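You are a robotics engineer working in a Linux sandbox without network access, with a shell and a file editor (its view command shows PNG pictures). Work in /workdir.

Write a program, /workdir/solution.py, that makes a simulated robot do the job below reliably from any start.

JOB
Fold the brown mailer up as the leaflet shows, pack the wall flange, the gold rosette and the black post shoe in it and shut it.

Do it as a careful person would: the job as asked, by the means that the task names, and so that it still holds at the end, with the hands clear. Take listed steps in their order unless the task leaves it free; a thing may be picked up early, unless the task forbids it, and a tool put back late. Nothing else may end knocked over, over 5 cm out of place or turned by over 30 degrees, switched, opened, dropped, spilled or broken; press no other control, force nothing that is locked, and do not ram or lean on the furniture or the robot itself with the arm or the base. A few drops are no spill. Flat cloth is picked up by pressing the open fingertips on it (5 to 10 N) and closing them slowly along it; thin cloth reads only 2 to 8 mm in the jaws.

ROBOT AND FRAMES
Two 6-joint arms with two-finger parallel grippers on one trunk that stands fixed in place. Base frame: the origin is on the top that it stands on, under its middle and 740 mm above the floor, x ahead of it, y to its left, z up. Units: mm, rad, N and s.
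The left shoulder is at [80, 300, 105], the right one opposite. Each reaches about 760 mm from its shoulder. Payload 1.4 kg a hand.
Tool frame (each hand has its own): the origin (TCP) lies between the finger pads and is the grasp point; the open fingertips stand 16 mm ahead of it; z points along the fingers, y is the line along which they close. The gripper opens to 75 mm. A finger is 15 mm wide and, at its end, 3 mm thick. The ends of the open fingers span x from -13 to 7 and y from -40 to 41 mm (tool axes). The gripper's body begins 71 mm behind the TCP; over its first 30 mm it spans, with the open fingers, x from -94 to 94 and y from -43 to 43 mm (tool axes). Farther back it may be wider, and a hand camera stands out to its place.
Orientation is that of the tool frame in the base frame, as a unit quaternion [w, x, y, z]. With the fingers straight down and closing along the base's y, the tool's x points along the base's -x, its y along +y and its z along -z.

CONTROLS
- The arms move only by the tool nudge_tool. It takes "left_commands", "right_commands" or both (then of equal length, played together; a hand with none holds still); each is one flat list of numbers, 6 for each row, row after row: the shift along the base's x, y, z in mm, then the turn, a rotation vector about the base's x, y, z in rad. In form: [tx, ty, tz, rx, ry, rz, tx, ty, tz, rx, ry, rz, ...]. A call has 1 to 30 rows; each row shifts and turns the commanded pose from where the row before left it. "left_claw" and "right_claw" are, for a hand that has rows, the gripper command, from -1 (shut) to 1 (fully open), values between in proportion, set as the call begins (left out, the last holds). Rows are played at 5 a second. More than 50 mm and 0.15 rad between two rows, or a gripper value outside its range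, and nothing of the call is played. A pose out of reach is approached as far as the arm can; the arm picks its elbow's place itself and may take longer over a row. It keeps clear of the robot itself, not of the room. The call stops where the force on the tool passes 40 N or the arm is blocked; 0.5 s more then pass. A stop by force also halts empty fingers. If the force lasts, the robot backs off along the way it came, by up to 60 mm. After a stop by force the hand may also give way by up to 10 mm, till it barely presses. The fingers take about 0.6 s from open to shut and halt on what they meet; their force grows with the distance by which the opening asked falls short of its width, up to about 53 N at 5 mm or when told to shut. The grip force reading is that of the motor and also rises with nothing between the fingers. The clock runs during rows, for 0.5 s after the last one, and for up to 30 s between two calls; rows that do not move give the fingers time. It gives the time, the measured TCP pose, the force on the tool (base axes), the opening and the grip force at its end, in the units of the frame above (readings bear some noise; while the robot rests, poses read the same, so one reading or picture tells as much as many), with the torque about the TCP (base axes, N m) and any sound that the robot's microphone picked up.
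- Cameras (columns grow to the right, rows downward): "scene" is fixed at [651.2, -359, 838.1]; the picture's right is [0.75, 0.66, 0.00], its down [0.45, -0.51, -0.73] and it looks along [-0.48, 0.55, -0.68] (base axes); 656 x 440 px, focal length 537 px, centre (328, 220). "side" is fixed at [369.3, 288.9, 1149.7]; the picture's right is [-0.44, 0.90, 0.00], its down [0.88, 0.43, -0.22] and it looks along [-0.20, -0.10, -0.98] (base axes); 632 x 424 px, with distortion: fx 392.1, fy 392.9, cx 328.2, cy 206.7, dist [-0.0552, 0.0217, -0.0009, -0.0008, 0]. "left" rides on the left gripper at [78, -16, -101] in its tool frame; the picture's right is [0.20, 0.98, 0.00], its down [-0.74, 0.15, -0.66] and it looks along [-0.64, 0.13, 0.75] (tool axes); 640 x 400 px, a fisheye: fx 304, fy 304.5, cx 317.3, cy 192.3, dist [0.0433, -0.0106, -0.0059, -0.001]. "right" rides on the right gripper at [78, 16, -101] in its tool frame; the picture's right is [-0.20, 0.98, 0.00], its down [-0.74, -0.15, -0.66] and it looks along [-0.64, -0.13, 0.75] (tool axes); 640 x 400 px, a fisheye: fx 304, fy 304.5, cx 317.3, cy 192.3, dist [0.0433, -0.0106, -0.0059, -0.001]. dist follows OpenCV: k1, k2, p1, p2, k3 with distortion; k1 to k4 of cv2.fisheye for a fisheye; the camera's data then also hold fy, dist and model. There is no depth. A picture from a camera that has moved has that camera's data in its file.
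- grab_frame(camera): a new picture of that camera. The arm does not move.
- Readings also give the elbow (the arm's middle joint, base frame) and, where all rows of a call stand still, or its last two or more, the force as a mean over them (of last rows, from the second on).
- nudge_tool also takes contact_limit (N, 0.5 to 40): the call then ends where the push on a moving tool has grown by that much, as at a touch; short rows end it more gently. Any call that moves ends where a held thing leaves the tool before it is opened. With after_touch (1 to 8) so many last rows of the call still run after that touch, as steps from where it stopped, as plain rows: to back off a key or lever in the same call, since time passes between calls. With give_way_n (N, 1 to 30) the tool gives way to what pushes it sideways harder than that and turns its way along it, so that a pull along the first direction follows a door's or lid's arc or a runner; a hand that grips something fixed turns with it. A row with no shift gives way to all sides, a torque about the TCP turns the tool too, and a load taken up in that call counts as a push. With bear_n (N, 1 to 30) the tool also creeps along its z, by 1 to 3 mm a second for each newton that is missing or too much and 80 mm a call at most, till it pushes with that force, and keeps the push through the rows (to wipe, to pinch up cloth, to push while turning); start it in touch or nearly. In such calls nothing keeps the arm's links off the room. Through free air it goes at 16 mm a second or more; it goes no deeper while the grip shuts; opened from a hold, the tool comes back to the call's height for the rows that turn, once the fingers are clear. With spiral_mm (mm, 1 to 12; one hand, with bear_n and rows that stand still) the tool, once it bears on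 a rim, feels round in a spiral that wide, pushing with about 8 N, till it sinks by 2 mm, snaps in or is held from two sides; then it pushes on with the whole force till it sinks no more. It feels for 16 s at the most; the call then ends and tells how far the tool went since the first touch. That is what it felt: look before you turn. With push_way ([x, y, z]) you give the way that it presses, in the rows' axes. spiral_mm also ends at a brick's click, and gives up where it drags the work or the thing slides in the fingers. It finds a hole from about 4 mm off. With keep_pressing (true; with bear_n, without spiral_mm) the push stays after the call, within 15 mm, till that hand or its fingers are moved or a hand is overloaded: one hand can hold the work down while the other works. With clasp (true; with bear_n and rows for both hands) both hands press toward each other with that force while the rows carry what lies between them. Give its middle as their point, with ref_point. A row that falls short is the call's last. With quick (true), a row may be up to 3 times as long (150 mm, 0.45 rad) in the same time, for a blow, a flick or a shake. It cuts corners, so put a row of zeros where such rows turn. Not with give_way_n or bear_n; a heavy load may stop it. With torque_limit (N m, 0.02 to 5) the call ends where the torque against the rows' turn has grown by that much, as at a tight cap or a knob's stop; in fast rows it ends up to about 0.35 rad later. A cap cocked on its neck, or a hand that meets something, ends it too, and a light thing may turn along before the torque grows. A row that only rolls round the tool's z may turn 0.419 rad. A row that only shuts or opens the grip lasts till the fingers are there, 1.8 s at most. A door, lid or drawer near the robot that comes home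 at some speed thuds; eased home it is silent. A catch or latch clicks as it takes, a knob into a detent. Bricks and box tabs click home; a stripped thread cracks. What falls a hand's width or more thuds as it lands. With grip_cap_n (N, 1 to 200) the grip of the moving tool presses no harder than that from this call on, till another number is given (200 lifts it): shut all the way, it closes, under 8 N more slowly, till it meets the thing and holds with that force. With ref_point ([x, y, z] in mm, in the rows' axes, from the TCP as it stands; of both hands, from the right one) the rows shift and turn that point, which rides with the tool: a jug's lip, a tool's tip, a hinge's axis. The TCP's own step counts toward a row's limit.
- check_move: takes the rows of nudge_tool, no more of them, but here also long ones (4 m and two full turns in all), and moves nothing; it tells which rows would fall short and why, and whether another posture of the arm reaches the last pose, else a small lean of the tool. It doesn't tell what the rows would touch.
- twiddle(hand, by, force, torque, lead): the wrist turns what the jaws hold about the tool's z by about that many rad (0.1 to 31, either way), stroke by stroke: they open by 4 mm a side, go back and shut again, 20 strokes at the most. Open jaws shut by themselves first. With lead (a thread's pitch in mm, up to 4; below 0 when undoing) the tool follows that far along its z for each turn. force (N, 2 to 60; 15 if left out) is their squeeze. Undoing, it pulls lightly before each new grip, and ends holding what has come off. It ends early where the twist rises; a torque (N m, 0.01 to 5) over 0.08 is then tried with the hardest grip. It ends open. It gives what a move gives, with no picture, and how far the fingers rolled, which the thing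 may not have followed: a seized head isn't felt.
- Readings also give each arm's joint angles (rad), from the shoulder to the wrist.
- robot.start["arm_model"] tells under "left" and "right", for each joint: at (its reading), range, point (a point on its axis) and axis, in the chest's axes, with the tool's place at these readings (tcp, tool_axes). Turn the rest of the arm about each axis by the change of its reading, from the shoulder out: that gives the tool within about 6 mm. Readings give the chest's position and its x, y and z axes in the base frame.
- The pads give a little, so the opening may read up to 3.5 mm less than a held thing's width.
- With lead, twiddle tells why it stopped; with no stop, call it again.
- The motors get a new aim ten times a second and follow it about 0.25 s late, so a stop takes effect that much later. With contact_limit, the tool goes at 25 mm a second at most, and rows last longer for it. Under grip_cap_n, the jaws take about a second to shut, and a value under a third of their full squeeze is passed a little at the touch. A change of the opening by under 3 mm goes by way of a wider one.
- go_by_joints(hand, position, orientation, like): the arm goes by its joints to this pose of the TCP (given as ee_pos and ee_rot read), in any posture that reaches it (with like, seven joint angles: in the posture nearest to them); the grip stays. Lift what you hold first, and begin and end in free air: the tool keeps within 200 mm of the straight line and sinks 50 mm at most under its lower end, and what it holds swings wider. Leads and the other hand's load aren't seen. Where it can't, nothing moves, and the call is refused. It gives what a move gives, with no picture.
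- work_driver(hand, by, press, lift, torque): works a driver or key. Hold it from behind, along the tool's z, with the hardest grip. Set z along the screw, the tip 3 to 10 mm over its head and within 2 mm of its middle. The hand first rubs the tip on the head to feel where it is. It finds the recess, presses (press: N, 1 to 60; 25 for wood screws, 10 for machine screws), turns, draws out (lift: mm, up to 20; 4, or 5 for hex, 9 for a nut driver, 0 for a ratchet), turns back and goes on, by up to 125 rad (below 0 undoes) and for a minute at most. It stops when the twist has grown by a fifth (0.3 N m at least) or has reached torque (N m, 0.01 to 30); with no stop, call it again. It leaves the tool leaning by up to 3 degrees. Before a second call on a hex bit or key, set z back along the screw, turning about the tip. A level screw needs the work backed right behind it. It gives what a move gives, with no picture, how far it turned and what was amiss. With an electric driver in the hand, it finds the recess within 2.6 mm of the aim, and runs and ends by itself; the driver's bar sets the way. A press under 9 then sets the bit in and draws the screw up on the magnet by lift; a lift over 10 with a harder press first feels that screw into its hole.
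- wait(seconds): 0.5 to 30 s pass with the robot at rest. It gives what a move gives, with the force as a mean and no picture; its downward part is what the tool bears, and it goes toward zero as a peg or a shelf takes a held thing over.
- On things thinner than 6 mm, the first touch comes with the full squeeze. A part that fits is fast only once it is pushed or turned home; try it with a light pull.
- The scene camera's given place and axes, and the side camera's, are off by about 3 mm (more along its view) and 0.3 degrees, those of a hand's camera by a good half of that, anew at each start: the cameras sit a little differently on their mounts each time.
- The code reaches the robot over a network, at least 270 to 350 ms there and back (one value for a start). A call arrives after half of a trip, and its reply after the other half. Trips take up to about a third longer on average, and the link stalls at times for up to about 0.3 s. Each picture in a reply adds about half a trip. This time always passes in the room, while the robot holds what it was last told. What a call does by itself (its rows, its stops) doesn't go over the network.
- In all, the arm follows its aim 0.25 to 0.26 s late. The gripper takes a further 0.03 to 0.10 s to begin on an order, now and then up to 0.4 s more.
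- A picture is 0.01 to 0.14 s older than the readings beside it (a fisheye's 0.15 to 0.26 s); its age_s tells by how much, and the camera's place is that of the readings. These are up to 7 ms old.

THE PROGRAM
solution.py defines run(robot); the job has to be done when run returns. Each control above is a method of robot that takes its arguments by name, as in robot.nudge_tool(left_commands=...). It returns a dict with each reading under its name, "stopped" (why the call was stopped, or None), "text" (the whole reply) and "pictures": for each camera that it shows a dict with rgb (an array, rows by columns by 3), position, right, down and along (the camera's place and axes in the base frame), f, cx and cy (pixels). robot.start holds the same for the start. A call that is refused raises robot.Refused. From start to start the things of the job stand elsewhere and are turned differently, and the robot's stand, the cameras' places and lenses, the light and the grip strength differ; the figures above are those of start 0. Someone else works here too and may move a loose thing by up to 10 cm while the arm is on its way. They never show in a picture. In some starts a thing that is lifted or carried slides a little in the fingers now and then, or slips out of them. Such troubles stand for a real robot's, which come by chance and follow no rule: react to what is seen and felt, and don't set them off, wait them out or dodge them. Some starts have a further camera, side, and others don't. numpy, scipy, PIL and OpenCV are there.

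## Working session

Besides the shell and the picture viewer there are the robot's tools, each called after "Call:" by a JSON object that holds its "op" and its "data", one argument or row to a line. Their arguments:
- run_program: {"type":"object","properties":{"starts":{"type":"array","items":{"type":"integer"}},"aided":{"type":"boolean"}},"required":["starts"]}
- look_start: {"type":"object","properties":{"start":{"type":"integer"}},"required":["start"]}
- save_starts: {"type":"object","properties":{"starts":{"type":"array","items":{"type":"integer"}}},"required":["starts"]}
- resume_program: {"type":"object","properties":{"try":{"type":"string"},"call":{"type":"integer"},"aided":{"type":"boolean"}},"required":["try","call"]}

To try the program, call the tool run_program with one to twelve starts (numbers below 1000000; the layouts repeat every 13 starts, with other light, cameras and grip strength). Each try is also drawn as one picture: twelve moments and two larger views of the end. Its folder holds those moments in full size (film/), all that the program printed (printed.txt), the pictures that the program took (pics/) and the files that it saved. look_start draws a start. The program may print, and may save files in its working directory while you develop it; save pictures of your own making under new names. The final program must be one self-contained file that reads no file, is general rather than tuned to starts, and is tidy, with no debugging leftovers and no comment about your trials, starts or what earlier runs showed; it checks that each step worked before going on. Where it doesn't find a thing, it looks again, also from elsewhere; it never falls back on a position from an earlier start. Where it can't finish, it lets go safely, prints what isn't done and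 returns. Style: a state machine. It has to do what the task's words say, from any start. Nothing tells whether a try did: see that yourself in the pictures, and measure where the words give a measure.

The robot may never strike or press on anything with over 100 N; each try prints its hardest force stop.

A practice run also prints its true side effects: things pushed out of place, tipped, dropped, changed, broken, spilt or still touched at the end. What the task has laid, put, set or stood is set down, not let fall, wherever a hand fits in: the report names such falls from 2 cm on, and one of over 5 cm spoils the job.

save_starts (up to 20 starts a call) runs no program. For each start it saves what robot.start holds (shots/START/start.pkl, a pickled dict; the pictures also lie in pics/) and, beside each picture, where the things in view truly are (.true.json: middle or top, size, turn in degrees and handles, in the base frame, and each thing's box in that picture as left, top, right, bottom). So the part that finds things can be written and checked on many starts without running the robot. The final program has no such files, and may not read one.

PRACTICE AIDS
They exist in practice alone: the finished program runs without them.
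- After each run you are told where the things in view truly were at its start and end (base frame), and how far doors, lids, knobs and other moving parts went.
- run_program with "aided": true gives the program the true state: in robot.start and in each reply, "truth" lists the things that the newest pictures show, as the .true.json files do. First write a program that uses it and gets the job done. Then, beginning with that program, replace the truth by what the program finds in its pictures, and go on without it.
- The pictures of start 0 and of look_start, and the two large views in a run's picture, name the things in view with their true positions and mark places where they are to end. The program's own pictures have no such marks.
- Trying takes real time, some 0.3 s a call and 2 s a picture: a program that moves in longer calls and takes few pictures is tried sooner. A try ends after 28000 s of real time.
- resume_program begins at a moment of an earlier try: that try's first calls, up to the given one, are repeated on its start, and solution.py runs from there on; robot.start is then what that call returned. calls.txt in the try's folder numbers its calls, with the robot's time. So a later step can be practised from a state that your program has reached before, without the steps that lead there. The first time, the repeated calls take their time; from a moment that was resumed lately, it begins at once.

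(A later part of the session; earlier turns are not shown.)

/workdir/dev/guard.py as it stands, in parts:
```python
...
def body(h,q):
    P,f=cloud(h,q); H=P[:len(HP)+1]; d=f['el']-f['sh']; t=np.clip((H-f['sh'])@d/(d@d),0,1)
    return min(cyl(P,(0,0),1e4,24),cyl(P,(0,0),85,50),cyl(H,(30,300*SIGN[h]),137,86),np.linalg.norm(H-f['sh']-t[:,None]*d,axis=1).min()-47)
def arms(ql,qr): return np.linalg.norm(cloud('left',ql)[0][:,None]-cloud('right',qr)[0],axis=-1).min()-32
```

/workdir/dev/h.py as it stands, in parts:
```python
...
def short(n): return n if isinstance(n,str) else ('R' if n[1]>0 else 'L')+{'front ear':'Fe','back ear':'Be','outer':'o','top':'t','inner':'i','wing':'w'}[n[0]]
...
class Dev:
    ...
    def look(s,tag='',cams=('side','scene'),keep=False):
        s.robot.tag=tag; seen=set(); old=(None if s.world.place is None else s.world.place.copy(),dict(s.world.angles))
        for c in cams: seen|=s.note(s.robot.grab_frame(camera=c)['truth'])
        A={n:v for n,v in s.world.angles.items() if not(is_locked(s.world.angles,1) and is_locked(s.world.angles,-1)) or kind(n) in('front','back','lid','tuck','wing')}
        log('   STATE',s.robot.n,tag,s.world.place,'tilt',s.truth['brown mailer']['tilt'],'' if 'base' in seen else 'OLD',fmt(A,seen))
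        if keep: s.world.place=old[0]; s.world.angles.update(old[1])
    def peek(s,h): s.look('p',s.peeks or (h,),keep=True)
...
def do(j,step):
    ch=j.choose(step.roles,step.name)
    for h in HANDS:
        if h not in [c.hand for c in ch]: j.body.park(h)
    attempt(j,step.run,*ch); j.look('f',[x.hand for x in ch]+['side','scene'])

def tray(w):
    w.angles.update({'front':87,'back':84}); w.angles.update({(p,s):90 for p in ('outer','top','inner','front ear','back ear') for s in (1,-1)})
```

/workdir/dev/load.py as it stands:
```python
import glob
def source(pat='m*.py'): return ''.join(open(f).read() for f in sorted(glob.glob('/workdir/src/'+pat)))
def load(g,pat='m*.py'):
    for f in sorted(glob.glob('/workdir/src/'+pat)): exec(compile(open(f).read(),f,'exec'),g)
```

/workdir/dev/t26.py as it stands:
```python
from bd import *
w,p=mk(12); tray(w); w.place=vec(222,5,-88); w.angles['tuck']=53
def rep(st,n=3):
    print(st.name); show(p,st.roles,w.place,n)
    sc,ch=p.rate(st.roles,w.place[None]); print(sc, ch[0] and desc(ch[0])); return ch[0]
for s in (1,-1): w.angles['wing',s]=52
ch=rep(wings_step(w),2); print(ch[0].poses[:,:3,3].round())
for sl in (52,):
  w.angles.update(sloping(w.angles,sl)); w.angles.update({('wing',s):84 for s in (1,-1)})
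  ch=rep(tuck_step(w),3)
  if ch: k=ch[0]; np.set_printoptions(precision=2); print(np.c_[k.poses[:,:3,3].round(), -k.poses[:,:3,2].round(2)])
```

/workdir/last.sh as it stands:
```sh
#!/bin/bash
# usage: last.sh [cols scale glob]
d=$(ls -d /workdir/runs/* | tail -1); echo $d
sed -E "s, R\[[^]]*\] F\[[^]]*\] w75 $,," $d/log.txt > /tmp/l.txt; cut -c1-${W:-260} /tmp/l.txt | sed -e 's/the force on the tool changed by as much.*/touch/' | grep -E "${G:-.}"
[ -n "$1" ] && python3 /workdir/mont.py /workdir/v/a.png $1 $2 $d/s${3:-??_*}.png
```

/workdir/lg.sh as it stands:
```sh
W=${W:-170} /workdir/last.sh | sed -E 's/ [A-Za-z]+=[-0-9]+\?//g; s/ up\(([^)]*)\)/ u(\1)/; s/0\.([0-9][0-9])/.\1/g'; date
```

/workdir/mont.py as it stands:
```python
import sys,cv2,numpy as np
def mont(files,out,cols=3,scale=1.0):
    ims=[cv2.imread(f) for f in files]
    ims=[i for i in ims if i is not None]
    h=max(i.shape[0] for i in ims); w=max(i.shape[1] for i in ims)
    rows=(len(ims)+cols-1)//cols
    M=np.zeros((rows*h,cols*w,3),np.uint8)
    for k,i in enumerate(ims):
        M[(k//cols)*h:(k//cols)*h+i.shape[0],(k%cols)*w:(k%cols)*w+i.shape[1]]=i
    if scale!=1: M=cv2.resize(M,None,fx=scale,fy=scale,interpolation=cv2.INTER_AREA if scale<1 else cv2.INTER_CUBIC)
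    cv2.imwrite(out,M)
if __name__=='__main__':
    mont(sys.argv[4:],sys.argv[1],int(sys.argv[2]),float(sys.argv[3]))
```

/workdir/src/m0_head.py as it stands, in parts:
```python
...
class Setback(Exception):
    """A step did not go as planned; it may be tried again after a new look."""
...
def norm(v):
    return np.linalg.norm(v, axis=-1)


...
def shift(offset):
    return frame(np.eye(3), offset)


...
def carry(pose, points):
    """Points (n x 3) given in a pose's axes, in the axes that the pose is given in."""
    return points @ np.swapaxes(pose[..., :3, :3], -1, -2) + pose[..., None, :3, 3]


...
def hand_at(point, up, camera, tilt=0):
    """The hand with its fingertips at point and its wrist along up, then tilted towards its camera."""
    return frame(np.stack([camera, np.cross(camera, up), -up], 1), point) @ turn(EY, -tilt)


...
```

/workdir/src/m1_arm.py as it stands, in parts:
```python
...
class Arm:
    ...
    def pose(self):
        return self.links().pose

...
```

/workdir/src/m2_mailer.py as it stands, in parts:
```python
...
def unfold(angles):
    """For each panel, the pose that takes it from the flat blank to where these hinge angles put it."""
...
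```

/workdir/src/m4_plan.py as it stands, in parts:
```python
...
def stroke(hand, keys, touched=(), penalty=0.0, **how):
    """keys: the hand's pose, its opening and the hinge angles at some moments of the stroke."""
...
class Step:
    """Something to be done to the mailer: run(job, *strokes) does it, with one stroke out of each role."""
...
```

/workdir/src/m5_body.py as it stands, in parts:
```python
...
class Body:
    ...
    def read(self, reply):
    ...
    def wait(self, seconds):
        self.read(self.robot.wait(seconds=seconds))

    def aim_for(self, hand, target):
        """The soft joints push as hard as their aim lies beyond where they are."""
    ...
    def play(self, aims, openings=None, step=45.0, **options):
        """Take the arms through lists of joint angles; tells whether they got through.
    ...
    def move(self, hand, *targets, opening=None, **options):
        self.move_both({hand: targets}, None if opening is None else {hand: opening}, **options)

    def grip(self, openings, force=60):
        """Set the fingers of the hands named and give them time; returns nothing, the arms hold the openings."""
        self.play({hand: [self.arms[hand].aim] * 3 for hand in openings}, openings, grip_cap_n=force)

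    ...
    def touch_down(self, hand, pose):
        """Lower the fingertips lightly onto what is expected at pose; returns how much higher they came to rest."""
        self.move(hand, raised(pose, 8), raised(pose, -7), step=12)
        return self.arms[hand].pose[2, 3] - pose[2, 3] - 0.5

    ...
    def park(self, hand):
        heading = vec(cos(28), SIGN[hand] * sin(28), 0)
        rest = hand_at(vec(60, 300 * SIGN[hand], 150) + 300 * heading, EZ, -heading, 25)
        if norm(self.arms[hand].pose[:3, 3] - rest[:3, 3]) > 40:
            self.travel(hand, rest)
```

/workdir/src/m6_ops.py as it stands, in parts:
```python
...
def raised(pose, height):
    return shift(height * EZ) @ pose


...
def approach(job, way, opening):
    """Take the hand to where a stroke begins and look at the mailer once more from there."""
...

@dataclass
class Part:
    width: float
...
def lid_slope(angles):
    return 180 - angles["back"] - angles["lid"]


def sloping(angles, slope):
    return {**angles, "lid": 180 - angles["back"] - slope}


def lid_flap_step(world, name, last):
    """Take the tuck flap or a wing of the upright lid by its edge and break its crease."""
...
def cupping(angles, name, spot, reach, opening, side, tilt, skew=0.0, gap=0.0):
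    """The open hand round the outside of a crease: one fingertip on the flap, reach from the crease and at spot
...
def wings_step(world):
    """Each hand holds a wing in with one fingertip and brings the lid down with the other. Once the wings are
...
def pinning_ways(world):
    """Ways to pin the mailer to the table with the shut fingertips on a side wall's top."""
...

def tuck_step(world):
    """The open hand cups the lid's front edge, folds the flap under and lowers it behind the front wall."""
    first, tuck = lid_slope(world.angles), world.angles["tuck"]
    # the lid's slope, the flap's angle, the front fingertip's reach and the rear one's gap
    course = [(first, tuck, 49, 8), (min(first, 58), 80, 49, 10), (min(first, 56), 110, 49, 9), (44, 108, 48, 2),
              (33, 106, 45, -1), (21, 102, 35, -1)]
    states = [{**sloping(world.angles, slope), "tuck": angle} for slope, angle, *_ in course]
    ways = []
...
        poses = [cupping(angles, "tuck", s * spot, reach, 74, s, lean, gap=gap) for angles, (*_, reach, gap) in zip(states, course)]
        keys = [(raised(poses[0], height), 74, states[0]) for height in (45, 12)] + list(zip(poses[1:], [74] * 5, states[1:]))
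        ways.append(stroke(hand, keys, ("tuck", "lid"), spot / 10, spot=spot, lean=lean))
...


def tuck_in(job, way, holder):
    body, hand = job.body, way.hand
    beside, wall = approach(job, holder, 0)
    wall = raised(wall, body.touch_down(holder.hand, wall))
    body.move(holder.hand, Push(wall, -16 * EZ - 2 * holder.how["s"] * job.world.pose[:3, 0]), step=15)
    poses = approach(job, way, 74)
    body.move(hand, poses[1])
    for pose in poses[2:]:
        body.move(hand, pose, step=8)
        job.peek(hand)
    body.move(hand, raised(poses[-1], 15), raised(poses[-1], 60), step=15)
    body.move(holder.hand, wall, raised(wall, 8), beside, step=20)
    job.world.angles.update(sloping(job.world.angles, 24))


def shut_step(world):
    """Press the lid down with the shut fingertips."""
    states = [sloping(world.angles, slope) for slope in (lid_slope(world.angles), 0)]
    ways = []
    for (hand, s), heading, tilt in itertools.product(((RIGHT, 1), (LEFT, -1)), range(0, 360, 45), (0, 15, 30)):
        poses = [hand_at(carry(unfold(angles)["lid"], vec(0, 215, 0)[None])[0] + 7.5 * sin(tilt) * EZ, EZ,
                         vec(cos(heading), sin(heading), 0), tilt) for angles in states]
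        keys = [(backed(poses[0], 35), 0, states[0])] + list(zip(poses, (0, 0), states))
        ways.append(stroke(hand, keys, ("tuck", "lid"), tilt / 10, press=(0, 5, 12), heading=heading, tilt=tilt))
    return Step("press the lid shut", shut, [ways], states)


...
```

Call:
{"op": "resume_program", "data": {
  "try": "070_start12",
  "call": 619,
  "aided": true
}}

```text
start 12: the program ran to its end; ended at 1299 s after 33 calls; force stops 0; side effects: fittings box flap is still touched; picture: runs/071_start12/film.png
truly, at the start (base frame, mm): brown mailer middle [132.0, -75.0, 2.0], turned -97.0 degrees; wall flange middle [171.0, -455.0, 24.0], turned -122.0 degrees; brown mailer inside top [136.0, -76.0, 3.0], turned -97.0 degrees; gold rosette middle [243.0, -500.0, 24.0], turned -122.0 degrees; black post shoe middle [315.0, -545.0, 23.0], turned -122.0 degrees; order board middle [243.0, -500.0, 8.0], turned -122.0 degrees; brown mailer left lid wing middle [326.0, 16.0, 2.0], turned to 0.0 degrees (shut 90.0, open 0.0); brown mailer left inner wall middle [157.0, 134.0, 2.0], turned to 0.0 degrees (shut 90.0, open 0.0); brown mailer left back ear middle [236.0, 33.0, 2.0], turned to 0.0 degrees (shut 90.0, open 0.0); brown mailer left wall top middle [152.0, 96.0, 2.0], turned to 0.0 degrees (shut 90.0, open 0.0); brown mailer left outer wall middle [148.0, 58.0, 2.0], turned to -0.0 degrees (shut 90.0, open 0.0); brown mailer right inner wall middle [108.0, -285.0, 2.0], turned to 0.0 degrees (shut 90.0, open 0.0); brown mailer right wall top middle [112.0, -247.0, 2.0], turned to 0.0 degrees (shut 90.0, open 0.0); brown mailer lid middle [314.0, -97.0, 2.0], turned to -0.0 degrees (shut 90.0, open 0.0); brown mailer tuck flap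 middle [400.0, -107.0, 2.0], turned to -0.0 degrees (shut 90.0, open 0.0); leaflet middle [540.0, -106.0, 133.0], turned -89.0 degrees
truly, at the end (base frame, mm): brown mailer middle [228.0, 1.0, 2.0], turned -81.0 degrees; wall flange middle [250.0, -41.0, 12.0], turned -128.0 degrees; brown mailer inside top [232.0, 1.0, 3.0], turned -81.0 degrees; gold rosette middle [247.0, 49.0, 12.0], turned -24.0 degrees; black post shoe middle [217.0, -1.0, 11.0], turned -24.0 degrees; brown mailer tuck flap middle [179.0, -7.0, 137.0], turned to 59.7 degrees (shut 90.0, open 0.0); brown mailer lid middle [249.0, 4.0, 109.0], turned to 52.2 degrees (shut 90.0, open 0.0); brown mailer right lid wing middle [246.0, -85.0, 90.0], turned to 88.3 degrees (shut 90.0, open 0.0); brown mailer right wall top middle [243.0, -93.0, 73.0], turned to 88.8 degrees (shut 90.0, open 0.0); brown mailer left lid wing middle [218.0, 88.0, 90.0], turned to 88.3 degrees (shut 90.0, open 0.0); brown mailer right front ear middle [210.0, -99.0, 37.0], turned to 89.5 degrees (shut 90.0, open 0.0); brown mailer right outer wall middle [244.0, -97.0, 37.0], turned to 89.6 degrees (shut 90.0, open 0.0); brown mailer right inner wall middle [243.0, -90.0, 38.0], turned to 90.6 degrees (shut 90.0, open 0.0); brown mailer left wall top middle [213.0, 95.0, 73.0], turned to 89.9 degrees (shut 90.0, open 0.0); brown mailer front wall middle [170.0, -9.0, 37.0], turned to 86.5 degrees (shut 90.0, open 0.0); brown mailer left inner wall middle [213.0, 91.0, 38.0], turned to 89.5 degrees (shut 90.0, open 0.0)
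truly, parts that move: brown mailer left lid wing turns from 90 (shut) to 0 (open) degrees: 0 at the start, 0 to 88.6 on the way, 88.3 at the end; brown mailer left inner wall turns from 90 (shut) to 0 (open) degrees: 0 at the start, 0 to 89.5 on the way, 89.5 at the end; brown mailer left back ear turns from 90 (shut) to 0 (open) degrees: 0 at the start, 0 to 89.5 on the way, 89.5 at the end; brown mailer left wall top turns from 90 (shut) to 0 (open) degrees: 0 at the start, 0 to 90 on the way, 89.9 at the end; brown mailer left outer wall turns from 90 (shut) to 0 (open) degrees: -0 at the start, -0 to 89.6 on the way, 89.6 at the end; brown mailer right inner wall turns from 90 (shut) to 0 (open) degrees: 0 at the start, 0 to 90.6 on the way, 90.6 at the end; brown mailer right wall top turns from 90 (shut) to 0 (open) degrees: 0 at the start, 0 to 88.9 on the way, 88.8 at the end; brown mailer lid turns from 90 (shut) to 0 (open) degrees: -0 at the start, -0 to 64.5 on the way, 52.2 at the end
```

```bash
cd /workdir; W=170 ./lg.sh
```

```text
/workdir/runs/071_start12
   STATE 3 a [228.   0. -81.] tilt 0  front=87 back=85 lid=46 tuck=53 Rw=88 Lw=88
   WAY tuck the flap in [25.1] left m24 spot=15 lean=35 [ -9. -21. 164.] | right m21 s=1 lean=40 tilt=0 [ 94. -20.  76.] 0.1s
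4 R (131,-21,120.5)(131,-21,120.5) u(.64,.01,.77) F(0,2,1) w0.0 g44 
   STATE 5 c [228.   0. -81.] tilt 0  back=85 lid=46 tuck=53 Rw=88 Lw=88
7 R (94,-21,72.5)(94,-21,72.5) u(.65,.01,.76) F(0,-0,4) w0.0 g44 
8 R (95,-20,70.5)(95,-20,70.5) u(.64,.00,.77) F(1,1,15) w0.0 g44 
9 L (-12,13,191.8)(-11,-60,203.2) u(-.57,.12,.81) F(-2,-1,-2) w74.1 g0 
   STATE 10 c [228.   0. -81.] tilt 0  front=87 back=85 lid=46 tuck=53 Rw=89 Lw=88
12 L (-8,13,158.5)(-8,-60,170.0) u(-.56,.13,.82) F(2,0,2) w74.1 g0 
13 L (-9,17,143.8)(-10,-58,139.5) u(-.57,-.04,.82) F(-1,-1,1) w74.2 g0 
   STATE 15 p [228.   0. -81.] tilt 0  front=87 lid=47 tuck=71 Rw=89 Lw=88
16 L (-8,28,124.3)(-9,-46,125.5) u(-.58,.02,.82) F(-2,-2,3) w74.1 g1 
   STATE 18 p [228.   0. -81.] tilt 0  front=87 lid=48 tuck=89 Rw=89 Lw=88
19 L (-7,26,115.4)(-8,-48,119.8) u(-.58,.06,.81) F(-1,-1,4) w74.2 g2 
   STATE 21 p [228.   1. -81.] tilt 0  front=87 lid=51 tuck=89 Rw=89 Lw=88
22 L (-7,25,107.3)(-8,-50,103.4) u(-.59,-.03,.81) F(-1,-0,1) w74.4 g2 
   STATE 24 p [228.   1. -81.] tilt 0  front=87 lid=58 tuck=96 Rw=89 Lw=88
25 L (-6,24,101.6)(-7,-49,91.7) u(-.59,-.10,.80) F(-1,0,4) w74.4 g2 
   STATE 27 p [228.   1. -81.] tilt 0  front=87 lid=63 tuck=100 Rw=89 Lw=89
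28 L (-8,21,149.9)(-9,-53,141.7) u(-.58,-.09,.81) F(-1,0,-1) w73.8 g0 
29 R (130,-21,118.8)(130,-21,118.8) u(.64,.01,.77) F(-2,1,0) w0.0 g43 
   STATE 33 f [228.   1. -81.] tilt 0  front=86 lid=52 tuck=60 Rw=88 Lw=88
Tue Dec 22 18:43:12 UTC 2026
```

```bash
cd /workdir; python3 - <<'E'
s=open('src/m5_body.py').read()
s=s.replace('''    def grip(self,''','''    def insist(self, paths, tries=3):
        """Take the hands through poses against card that resists: the aims go on by as much as the hands fall short."""
        leads = {hand: np.zeros(6) for hand in paths}
        for poses in zip(*paths.values()):
            goals = {hand: self.aim_for(hand, pose) for hand, pose in zip(paths, poses)}
            for _ in range(tries):
                if not self.play({hand: [np.clip(goal + leads[hand], JOINT_LOW + 0.003, JOINT_HIGH - 0.003)] * 2
                                  for hand, goal in goals.items()}, step=10):
                    raise Setback("a move was stopped")
                for hand, goal in goals.items():
                    leads[hand] = np.clip(leads[hand] + 1.2 * (goal - self.arms[hand].q), -MOST_LEAD, MOST_LEAD)
                if all(norm((self.arms[hand].pose - pose)[:3, 3]) < 2.5 for hand, pose in zip(paths, poses)):
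                    break

    def grip(self,''')
s=s.replace('''@dataclass
class Push:''','''MOST_LEAD = vec(5, 5, 4, 2.2, 1.6, 0.5) * 1000 / STIFFNESS      # about 10 N at the fingertips


@dataclass
class Push:''')
open('src/m5_body.py','w').write(s)
s=open('src/m6_ops.py').read()
s=s.replace('''    for pose in poses[2:]:
        body.move(hand, pose, step=8)
        job.peek(hand)
''','''    body.insist({hand: poses[2:]})
    job.peek(hand)
''')
s=s.replace("(min(first, 56), 110, 49, 9), (44, 108, 48, 2),\n              (33, 106, 45, -1), (21, 102, 35, -1)]","(min(first, 56), 108, 49, 9), (41, 107, 48, 2),\n              (32, 105, 45, 0), (20, 100, 33, 0)]")
open('src/m6_ops.py','w').write(s)
E
```

```text
(no output)
```

Call:
{"op": "resume_program", "data": {
  "try": "070_start12",
  "call": 619,
  "aided": true
}}

```text
start 12: the program ran to its end; ended at 1346 s after 51 calls; force stops 0; side effects: none; picture: runs/072_start12/film.png
truly, at the start (base frame, mm): brown mailer middle [132.0, -75.0, 2.0], turned -97.0 degrees; wall flange middle [171.0, -455.0, 24.0], turned -122.0 degrees; brown mailer inside top [136.0, -76.0, 3.0], turned -97.0 degrees; gold rosette middle [243.0, -500.0, 24.0], turned -122.0 degrees; black post shoe middle [315.0, -545.0, 23.0], turned -122.0 degrees; order board middle [243.0, -500.0, 8.0], turned -122.0 degrees; brown mailer left lid wing middle [326.0, 16.0, 2.0], turned to 0.0 degrees (shut 90.0, open 0.0); brown mailer left inner wall middle [157.0, 134.0, 2.0], turned to 0.0 degrees (shut 90.0, open 0.0); brown mailer left back ear middle [236.0, 33.0, 2.0], turned to 0.0 degrees (shut 90.0, open 0.0); brown mailer left wall top middle [152.0, 96.0, 2.0], turned to 0.0 degrees (shut 90.0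, open 0.0); brown mailer left outer wall middle [148.0, 58.0, 2.0], turned to -0.0 degrees (shut 90.0, open 0.0); brown mailer right inner wall middle [108.0, -285.0, 2.0], turned to 0.0 degrees (shut 90.0, open 0.0); brown mailer right wall top middle [112.0, -247.0, 2.0], turned to 0.0 degrees (shut 90.0, open 0.0); brown mailer lid middle [314.0, -97.0, 2.0], turned to -0.0 degrees (shut 90.0, open 0.0); brown mailer tuck flap middle [400.0, -107.0, 2.0], turned to -0.0 degrees (shut 90.0, open 0.0); leaflet middle [540.0, -106.0, 133.0], turned -89.0 degrees
truly, at the end (base frame, mm): brown mailer middle [227.0, 3.0, 2.0], turned -81.0 degrees; order board middle [243.0, -500.0, 8.0], turned -122.0 degrees; brown mailer left back ear middle [247.0, 102.0, 38.0], turned to 89.5 degrees (shut 90.0, open 0.0); brown mailer left wall top middle [213.0, 97.0, 73.0], turned to 89.8 degrees (shut 90.0, open 0.0); brown mailer right wall top middle [242.0, -91.0, 73.0], turned to 88.5 degrees (shut 90.0, open 0.0); brown mailer left outer wall middle [212.0, 100.0, 37.0], turned to 89.6 degrees (shut 90.0, open 0.0); brown mailer right outer wall middle [242.0, -94.0, 37.0], turned to 89.6 degrees (shut 90.0, open 0.0); brown mailer left lid wing middle [224.0, 91.0, 44.0], turned to 89.2 degrees (shut 90.0, open 0.0); brown mailer left inner wall middle [213.0, 93.0, 38.0], turned to 89.6 degrees (shut 90.0, open 0.0); brown mailer right inner wall middle [241.0, -87.0, 38.0], turned to 90.9 degrees (shut 90.0, open 0.0); brown mailer right front ear middle [209.0, -96.0, 37.0], turned to 89.5 degrees (shut 90.0, open 0.0); brown mailer left front ear middle [180.0, 92.0, 37.0], turned to 89.5 degrees (shut 90.0, open 0.0); leaflet middle [540.0, -106.0, 133.0], turned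 -89.0 degrees; brown mailer back wall middle [287.0, 12.0, 37.0], turned to 84.3 degrees (shut 90.0, open 0.0); brown mailer lid middle [236.0, 4.0, 70.0], turned to 98.1 degrees (shut 90.0, open 0.0)
truly, parts that move: brown mailer left lid wing turns from 90 (shut) to 0 (open) degrees: 0 at the start, 0 to 89.2 on the way, 89.2 at the end; brown mailer left inner wall turns from 90 (shut) to 0 (open) degrees: 0 at the start, 0 to 89.6 on the way, 89.6 at the end; brown mailer left back ear turns from 90 (shut) to 0 (open) degrees: 0 at the start, 0 to 89.5 on the way, 89.5 at the end; brown mailer left wall top turns from 90 (shut) to 0 (open) degrees: 0 at the start, 0 to 90 on the way, 89.8 at the end; brown mailer left outer wall turns from 90 (shut) to 0 (open) degrees: -0 at the start, -0 to 89.6 on the way, 89.6 at the end; brown mailer right inner wall turns from 90 (shut) to 0 (open) degrees: 0 at the start, 0 to 90.9 on the way, 90.9 at the end; brown mailer right wall top turns from 90 (shut) to 0 (open) degrees: 0 at the start, 0 to 88.9 on the way, 88.5 at the end; brown mailer lid turns from 90 (shut) to 0 (open) degrees: -0 at the start, -0 to 98.1 on the way, 98.1 at the end
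```

```bash
cd /workdir; W=170 ./lg.sh
```

```text
/workdir/runs/072_start12
   STATE 3 a [228.   0. -81.] tilt 0  lid=46 Rw=88 Lw=88
   WAY tuck the flap in [25.1] left m24 spot=15 lean=35 [ -9. -21. 164.] | right m21 s=1 lean=40 tilt=0 [ 94. -20.  76.] 0.0s
4 R (131,-21,119.9)(131,-21,119.8) u(.64,.01,.77) F(1,2,1) w0.1 g44 
   STATE 5 c [228.   0. -81.] tilt 0  back=85 lid=46 tuck=53 Rw=88 Lw=88
7 R (94,-21,72.9)(94,-21,72.9) u(.65,.00,.76) F(1,2,4) w0.1 g43 
8 R (95,-21,70.4)(95,-21,70.4) u(.64,-.00,.77) F(3,2,15) w0.1 g44 
9 L (-11,13,192.0)(-11,-61,203.6) u(-.56,.13,.82) F(-2,-1,-2) w74.0 g0 
   STATE 10 c [228.   0. -81.] tilt 0  front=87 back=85 lid=46 tuck=53 Rw=89 Lw=88
12 L (-8,13,158.0)(-8,-60,169.7) u(-.56,.13,.82) F(2,0,2) w74.0 g0 
13 L (-9,16,144.1)(-9,-57,139.3) u(-.57,-.05,.82) F(-1,-1,1) w74.1 g0 
14 L (-9,19,139.9)(-10,-55,134.3) u(-.57,-.06,.82) F(-3,-1,1) w74.1 g0 
15 L (-9,20,140.2)(-10,-54,134.5) u(-.57,-.06,.82) F(-0,-1,1) w74.1 g0 
16 L (-6,35,126.6)(-7,-39,125.2) u(-.60,-.01,.80) F(-1,-2,3) w73.9 g1 
17 L (-6,36,119.5)(-7,-38,118.2) u(-.58,-.01,.81) F(-1,-4,2) w73.9 g1 
18 L (-7,38,119.6)(-7,-36,117.6) u(-.58,-.02,.82) F(-0,-3,2) w73.9 g1 
19 L (-7,37,109.7)(-7,-37,107.3) u(-.58,-.03,.82) F(2,-2,2) w73.9 g0 
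20 L (-10,35,107.4)(-9,-39,105.1) u(-.57,-.03,.82) F(2,-0,2) w73.9 g1 
21 L (-10,31,100.3)(-10,-43,92.9) u(-.57,-.08,.82) F(2,-1,3) w74.0 g1 
22 L (-10,30,100.0)(-10,-44,92.0) u(-.57,-.09,.82) F(1,-1,2) w74.0 g1 
23 L (-10,30,95.6)(-10,-44,84.2) u(-.57,-.13,.81) F(-0,-0,4) w74.5 g2 
24 L (-9,29,94.7)(-9,-45,83.3) u(-.57,-.13,.81) F(-2,-0,7) w74.5 g3 
25 L (-9,29,94.3)(-9,-44,83.1) u(-.58,-.13,.80) F(-2,-2,7) w74.5 g3 
   STATE 27 p [228.   1. -81.] tilt 0  front=86 lid=68 tuck=107 Rw=89 Lw=89
28 L (-9,23,109.4)(-10,-50,99.2) u(-.57,-.10,.82) F(-1,1,0) w74.1 g0 {'stopped': 'stopped in row 5 (left hand): the held thing left the tool; the commanded pose is no
29 L (-9,26,149.6)(-9,-47,140.1) u(-.57,-.11,.82) F(0,-0,-2) w74.1 g0 R (94,-20,70.1)(94,-20,70.0) up(.64,-.00,.77) F(0,-0,18) w0.1 g44 
30 R (132,-20,113.3)(132,-20,113.2) u(.62,.01,.78) F(0,-1,-1) w0.1 g43 
   STATE 34 f [227.   3. -81.] tilt 0  front=86 lid=64 tuck=96 Rw=88 Lw=88
   WAY press the lid shut [26.8] left m24 heading=180 tilt=15 [  0. -12. 120.] 0.1s
35 R (457,28,144.0)(457,28,144.1) u(-.28,-.32,.91) F(-1,-2,-1) w0.1 g43 
36 R (456,28,149.5)(456,28,149.5) u(-.26,-.33,.91) F(-0,-0,-1) w0.1 g44 
37 L (-9,-13,153.2)(-9,-13,153.2) u(-.26,-.00,.97) F(-2,-1,-2) w0.0 g44 
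   STATE 38 c [227.   3. -81.] tilt 0  front=86 back=84 lid=64 tuck=96 Rw=88 Lw=88
40 L (-3,-24,70.9)(-3,-24,70.9) u(-.24,.01,.97) F(0,1,10) w0.0 g43 
   STATE 42 p [227.   3. -81.] tilt 0  front=86 back=84 lid=98 tuck=81 Rw=89 Lw=89
44 L (-9,-11,149.7)(-9,-11,149.7) u(-.25,-.01,.97) F(-1,0,-0) w0.0 g44 
   STATE 47 f [227.   3. -81.] tilt 0  front=86 back=84 lid=98 tuck=81 Lw=89
48 L (-418,162,150.6)(-418,162,150.6) u(.13,-.39,.91) F(-0,-0,-0) w0.0 g43 
   STATE 51 parked [227.   3. -81.] tilt 0  back=84 lid=98 Rw=89 Lw=89
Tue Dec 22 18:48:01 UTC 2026
```

```bash
cd /workdir; python3 - <<'E'
s=open('src/m6_ops.py').read()
a=s.index('def tuck_step'); b=s.index('def shut_step')
s=s[:a]+'''def tuck_step(world):
    """The open hand cups the lid's front edge, folds the flap under and lowers its tip behind the front wall.
    Then the hand moves forward, and its rear finger presses the lid home."""
    first, tuck = lid_slope(world.angles), world.angles["tuck"]
    # the lid's slope, the flap's angle, the front fingertip's reach and the rear one's gap
    course = [(first, tuck, 49, 8), (min(first, 58), 80, 49, 10), (min(first, 56), 108, 49, 9), (41, 107, 48, 2),
              (32, 105, 45, 0), (25, 102, 38, 0)]
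    states = [{**sloping(world.angles, slope), "tuck": angle} for slope, angle, *_ in course]
    ways = []
    for (hand, s), spot, lean in itertools.product(((RIGHT, 1), (LEFT, -1)), (0, 15, 30), (35, 42, 50)):
        poses = [cupping(angles, "tuck", s * spot, reach, 74, s, lean, gap=gap) for angles, (*_, reach, gap) in zip(states, course)]
        keys = [(raised(poses[0], height), 74, states[0]) for height in (45, 12)] + list(zip(poses[1:], [74] * 5, states[1:]))
        for slope, y in ((22, 192), (10, 205), (0, 205)):
            angles = {**sloping(world.angles, slope), "tuck": 85}
            rear = carry(unfold(angles)["lid"], vec(s * spot, y, 0)[None])[0]
            keys.append((hand_at(rear - 37 * EY, EZ, s * EX, lean) @ shift((-7.5, 0, 0)), 74, angles))
        ways.append(stroke(hand, keys, ("tuck", "lid"), spot / 10, spot=spot, lean=lean))
    return Step("tuck the flap in", tuck_in, [ways, pinning_ways(world)], states)


def tuck_in(job, way, holder):
    body, hand = job.body, way.hand
    beside, wall = approach(job, holder, 0)
    wall = raised(wall, body.touch_down(holder.hand, wall))
    body.move(holder.hand, Push(wall, -16 * EZ - 2 * holder.how["s"] * job.world.pose[:3, 0]), step=15)
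    poses = approach(job, way, 74)
    body.move(hand, poses[1])
    body.insist({hand: poses[2:7]})
    entered = (poses[6] - body.arms[hand].pose)[:3, 3] @ job.world.pose[:3, 1] < 6
    if entered:
        body.move(hand, *[Push(pose, -force * EZ, (7.5, 37 * SIGN[hand], 0)) for pose, force in zip(poses[7:], (5, 5, 9))], step=8)
        body.wait(8)
        job.peek(hand)
    last = poses[-1] if entered else poses[6]
    body.move(hand, raised(last, 15), raised(last, 70), step=15)
    body.move(holder.hand, wall, raised(wall, 8), beside, step=20)
    if not entered:
        raise Setback("the flap did not get behind the front wall")
    job.world.angles.update(sloping(job.world.angles, 0), tuck=83.0)


'''+s[b:]
open('src/m6_ops.py','w').write(s)
E
cd dev; cat >> t26.py <<'E'
k=ch[0]; print(k.hand, carry(k.poses[-1],np.array([[7.5,37*SIGN[k.hand],0]])))
E
python3 t26.py | tail -14; cd ..; python3 mont.py v/a.png 2 1.0 runs/072_start12/s05[01]_*.png; cat > solution.py <<'E'
import sys; sys.path.insert(0,'/workdir/dev')
from h import *
@guarded
def run(j):
    j.look('a',('side','scene')); j.peeks=('side','scene')
    w=j.world; tray(w)
    do(j,lid_flap_step(w,'tuck',98))
    for s in (1,-1): do(j,lid_flap_step(w,('wing',s),95))
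    do(j,wings_step(w))
    j.body.wait(2); j.look('w',('left','right','side','scene'))
    if w.angles['lid']<31: return
    do(j,tuck_step(w))
    j.body.park(LEFT);j.body.park(RIGHT); j.body.wait(10)
    j.look('parked')
E
```

```text
   18 left m18 s=-1 lean=40 tilt=15 [-94. -20.  77.] J3@1=26 slack=21 
   apart [-73. -75. -82. -78. -80. -83. -84. -84. -85. -85.]
[25.1] left m24 spot=15 lean=35 [ -9. -16. 168.] | right m21 s=1 lean=40 tilt=0 [ 94. -20.  76.]
[[ -9.   -16.   201.    -0.57   0.16   0.8 ]
 [ -9.   -16.   168.    -0.57   0.16   0.8 ]
 [ -9.   -11.   142.    -0.57  -0.02   0.82]
 [ -9.     5.   122.    -0.57   0.02   0.82]
 [ -9.    -3.   106.    -0.57  -0.02   0.82]
 [ -9.    -7.    96.    -0.57  -0.08   0.82]
 [ -9.    -9.    90.    -0.57  -0.1    0.81]
 [ -9.   -32.   102.    -0.57  -0.     0.82]
 [ -9.   -49.    91.    -0.57  -0.     0.82]
 [ -9.   -51.    78.    -0.57  -0.     0.82]]
left [[-15.   -13.58  73.61]]
```

View /workdir/v/a.png

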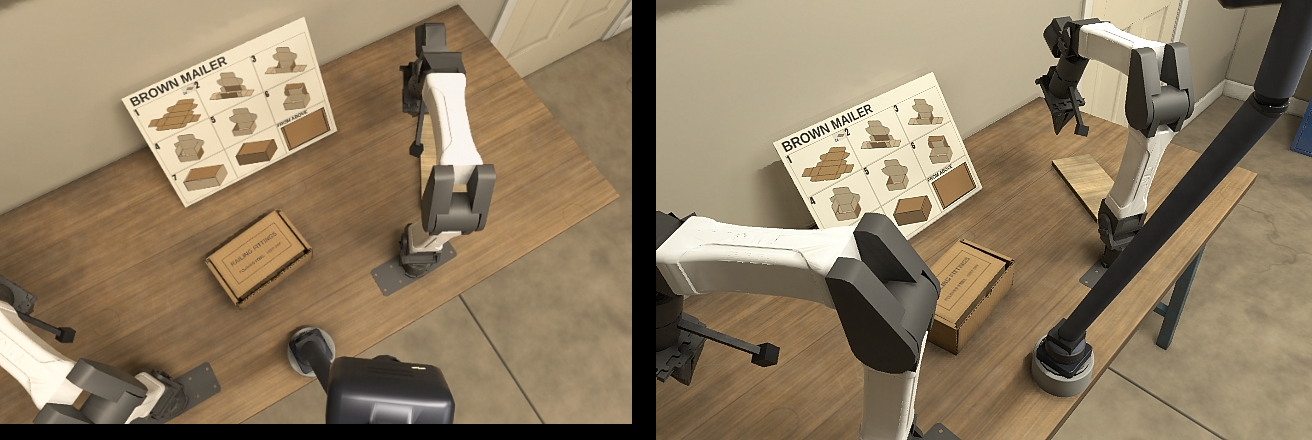

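Call:
{"op": "resume_program", "data": {
  "try": "065_start12",
  "call": 537,
  "aided": true
}}

```text
start 12: the program ran to its end; ended at 1339 s after 118 calls; force stops 0; side effects: none; picture: runs/073_start12/film.png
truly, at the start (base frame, mm): brown mailer middle [132.0, -75.0, 2.0], turned -97.0 degrees; wall flange middle [171.0, -455.0, 24.0], turned -122.0 degrees; brown mailer inside top [136.0, -76.0, 3.0], turned -97.0 degrees; gold rosette middle [243.0, -500.0, 24.0], turned -122.0 degrees; black post shoe middle [315.0, -545.0, 23.0], turned -122.0 degrees; order board middle [243.0, -500.0, 8.0], turned -122.0 degrees; brown mailer left lid wing middle [326.0, 16.0, 2.0], turned to 0.0 degrees (shut 90.0, open 0.0); brown mailer left inner wall middle [157.0, 134.0, 2.0], turned to 0.0 degrees (shut 90.0, open 0.0); brown mailer left back ear middle [236.0, 33.0, 2.0], turned to 0.0 degrees (shut 90.0, open 0.0); brown mailer left wall top middle [152.0, 96.0, 2.0], turned to 0.0 degrees (shut 90.0, open 0.0); brown mailer left outer wall middle [148.0, 58.0, 2.0], turned to -0.0 degrees (shut 90.0, open 0.0); brown mailer right inner wall middle [108.0, -285.0, 2.0], turned to 0.0 degrees (shut 90.0, open 0.0); brown mailer right wall top middle [112.0, -247.0, 2.0], turned to 0.0 degrees (shut 90.0, open 0.0); brown mailer lid middle [314.0, -97.0, 2.0], turned to -0.0 degrees (shut 90.0, open 0.0); brown mailer tuck flap middle [400.0, -107.0, 2.0], turned to -0.0 degrees (shut 90.0, open 0.0); leaflet middle [540.0, -106.0, 133.0], turned -89.0 degrees
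truly, at the end (base frame, mm): brown mailer middle [228.0, -6.0, 2.0], turned -77.0 degrees; order board middle [243.0, -500.0, 8.0], turned -122.0 degrees; brown mailer right wall top middle [250.0, -99.0, 73.0], turned to 89.5 degrees (shut 90.0, open 0.0); brown mailer right outer wall middle [251.0, -102.0, 37.0], turned to 89.6 degrees (shut 90.0, open 0.0); brown mailer right front ear middle [217.0, -107.0, 37.0], turned to 89.5 degrees (shut 90.0, open 0.0); brown mailer right inner wall middle [249.0, -96.0, 38.0], turned to 90.8 degrees (shut 90.0, open 0.0); brown mailer left wall top middle [207.0, 86.0, 73.0], turned to 89.6 degrees (shut 90.0, open 0.0); brown mailer left outer wall middle [206.0, 90.0, 37.0], turned to 89.6 degrees (shut 90.0, open 0.0); brown mailer left lid wing middle [210.0, 79.0, 44.0], turned to 89.2 degrees (shut 90.0, open 0.0); leaflet middle [540.0, -106.0, 133.0], turned -89.0 degrees; brown mailer left front ear middle [174.0, 79.0, 37.0], turned to 89.5 degrees (shut 90.0, open 0.0)
truly, parts that move: brown mailer left lid wing turns from 90 (shut) to 0 (open) degrees: 0 at the start, 0 to 89.2 on the way, 89.2 at the end; brown mailer left inner wall turns from 90 (shut) to 0 (open) degrees: 0 at the start, 0 to 89.8 on the way, 89.8 at the end; brown mailer left back ear turns from 90 (shut) to 0 (open) degrees: 0 at the start, 0 to 89.5 on the way, 89.5 at the end; brown mailer left wall top turns from 90 (shut) to 0 (open) degrees: 0 at the start, 0 to 90.1 on the way, 89.6 at the end; brown mailer left outer wall turns from 90 (shut) to 0 (open) degrees: -0 at the start, -0 to 89.6 on the way, 89.6 at the end; brown mailer right inner wall turns from 90 (shut) to 0 (open) degrees: 0 at the start, 0 to 90.8 on the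 way, 90.8 at the end; brown mailer right wall top turns from 90 (shut) to 0 (open) degrees: 0 at the start, 0 to 89.6 on the way, 89.5 at the end; brown mailer lid turns from 90 (shut) to 0 (open) degrees: -0 at the start, -1.4 to 91.4 on the way, 91.3 at the end
```

```bash
cd /workdir; G='STATE|WAY|SETB|STOP|stopped' W=170 ./lg.sh; cat dev/cam.py; wc -l dev/lib1.py dev/lib2.py; ls dev
```

```text
/workdir/runs/073_start12
   STATE 2 a [221.   7. -87.] tilt 0  back=84
   WAY fold the tuck [17.9] right m21 tuck last=98 heading=80 lid=-9 [ 56.  80. 213.] 0.1s
   STATE 5 c [221.   7. -87.] tilt 0  front=87 back=84
   STATE 12 p [220.   6. -86.] tilt 8  front=87 back=84 lid=4 tuck=93
   STATE 19 f [219.   7. -86.] tilt 0  front=87 back=84 tuck=54
   WAY fold the wing [10.2] right m13 Rw last=95 heading=-25 lid=-0 [125.  71. 134.] 0.0s
   STATE 21 c [219.   7. -86.] tilt 0  front=87 back=84 tuck=54
   STATE 30 p [221.  10. -88.] tilt 3  front=87 back=84 lid=3 tuck=54 Rw=93
   STATE 37 f [221.  10. -88.] tilt 0  front=87 back=84 tuck=54 Rw=53
   WAY fold the wing [14.8] left m13 Lw last=95 heading=25 lid=1 [-125.   70.  134.] 0.0s
   STATE 41 c [221.  10. -88.] tilt 0  front=87 back=84 tuck=54
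   STATE 50 p [234.  -3. -77.] tilt 6  front=87 back=84 lid=8 tuck=54 Lw=84
   STATE 57 f [236.  -2. -77.] tilt 0  front=87 back=84 tuck=54 Lw=44
   WAY bring the wings in [15.9] right m13 Rw tilt=60 skew=25 [112.  68. 159.] | left m25 Lw tilt=40 skew=15 [-109.   66.  152.] 0.1s
   STATE 59 c [236.  -2. -77.] tilt 0  back=84 tuck=54 Rw=53 Lw=44
   STATE 62 c [236.  -2. -77.] tilt 0  back=84 tuck=54 Rw=53 Lw=44
   STATE 69 p [225.  -6. -77.] tilt 0  back=87 lid=61 Rw=88 Lw=88
   STATE 74 f [225.  -7. -77.] tilt 0  back=87 lid=45 tuck=53 Rw=88 Lw=88
   STATE 79 w [225.  -7. -77.] tilt 0  lid=45 Rw=88 Lw=88
   WAY tuck the flap in [25.] left m24 spot=15 lean=35 [ -9. -24. 163.] | right m21 s=1 lean=40 tilt=0 [ 94. -20.  76.] 0.1s
   STATE 81 c [225.  -7. -77.] tilt 0  back=87 lid=45 tuck=53 Rw=88 Lw=88
   STATE 86 c [225.  -7. -77.] tilt 0  front=87 back=87 lid=45 tuck=53 Rw=88 Lw=88
101 L (-5,30,101.8)(-5,-44,91.4) u(-.59,-.11,.80) F(-1,-1,0) w74.5 g1 {'stopped': 'stopped in row 2 (left hand): the held thing left the tool; the commanded pose is n
   STATE 106 p [228.  -6. -77.] tilt 0  front=86 lid=91 tuck=88 Rw=88 Lw=89
   STATE 112 f [228.  -6. -77.] tilt 0  front=86 back=91 lid=91 tuck=88 Rw=88 Lw=89
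   STATE 118 parked [228.  -6. -77.] tilt 0  lid=91 Rw=88 Lw=89
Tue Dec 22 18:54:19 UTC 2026
import numpy as np, cv2
def camR(p): return np.array([p['right'],p['down'],p['along']],float)
def lens(p,c):
    """camera-frame points -> pixels"""
    c=np.asarray(c,float); x,y,z=c[...,0],c[...,1],c[...,2]
    fy=p.get('fy',p['f']); d=p.get('dist')
    if p.get('model')=='fisheye':
        r=np.hypot(x,y)+1e-9; t=np.arctan2(r,z); t2=t*t
        k=t*(1+t2*(d[0]+t2*(d[1]+t2*(d[2]+t2*d[3]))))/r
        k=np.where(t>1.35,1e3,k)
        u,v=x*k,y*k
    else:
        z=np.where(z<1,1e-3,z); u,v=x/z,y/z
        if d is not None:
            r2=np.minimum(u*u+v*v,2.0); k=1+r2*(d[0]+r2*(d[1]+r2*d[4]))
            u,v=u*k+2*d[2]*u*v+d[3]*(r2+2*u*u),v*k+d[2]*(r2+2*v*v)+2*d[3]*u*v
    return np.stack([p['f']*u+p['cx'],fy*v+p['cy']],-1)
def project(p,X): return lens(p,(np.asarray(X,float)-p['position'])@camR(p).T)
def ray(p,uv):
    uv=np.asarray(uv,float); fy=p.get('fy',p['f']); d=p.get('dist')
    a=np.stack([(uv[...,0]-p['cx'])/p['f'],(uv[...,1]-p['cy'])/fy],-1)
    if p.get('model')=='fisheye':
        r=np.linalg.norm(a,axis=-1)+1e-12; t=r.copy()
        for _ in range(12):
            t2=t*t; t=r/(1+t2*(d[0]+t2*(d[1]+t2*(d[2]+t2*d[3]))))
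        c=np.concatenate([a*(np.sin(t)/r)[...,None],np.cos(t)[...,None]],-1)
    else:
        c=np.concatenate([a,np.ones_like(a[...,:1])],-1)
        if d is not None:
            for _ in range(8):
                e=lens(p,c*1000)-uv; c[...,0]-=e[...,0]/p['f']; c[...,1]-=e[...,1]/fy
        c/=np.linalg.norm(c,axis=-1,keepdims=True)
    return c@camR(p)
def onplane(p,uv,z):
    r=ray(p,uv); return p['position']+r*((z-p['position'][2])/r[...,2:3])
def ortho(p,o,ex,ey,xs,ys):
    X=np.asarray(o,float)+xs[None,:,None]*np.asarray(ex,float)+ys[:,None,None]*np.asarray(ey,float)
    uv=project(p,X).astype(np.float32)
    return cv2.remap(p['rgb'],uv[...,0],uv[...,1],cv2.INTER_CUBIC)
  54 dev/lib1.py
 110 dev/lib2.py
 164 total
__pycache__
bd.py
cal1.pkl
cal12.pkl
cam.py
e24.py
fm.py
g1.py
g2.py
g3.py
g4.py
guard.npy
guard.py
guardS.pkl
h.py
k0.py
kin.py
lib0.py
lib1.py
lib2.py
load.py
log.txt
m6_old1.py
m6_old2.py
seq.py
shape.py
t1.py
t10.py
t11.py
t12.py
t13.py
t14.py
t15.py
t16.py
t17.py
t18.py
t2.py
t20.py
t21.py
t22.py
t23.py
t24.py
t25.py
t26.py
t27.py
t3.py
t4.py
t5.py
t6.py
t7.py
t8.py
t9.py
tab.py
```

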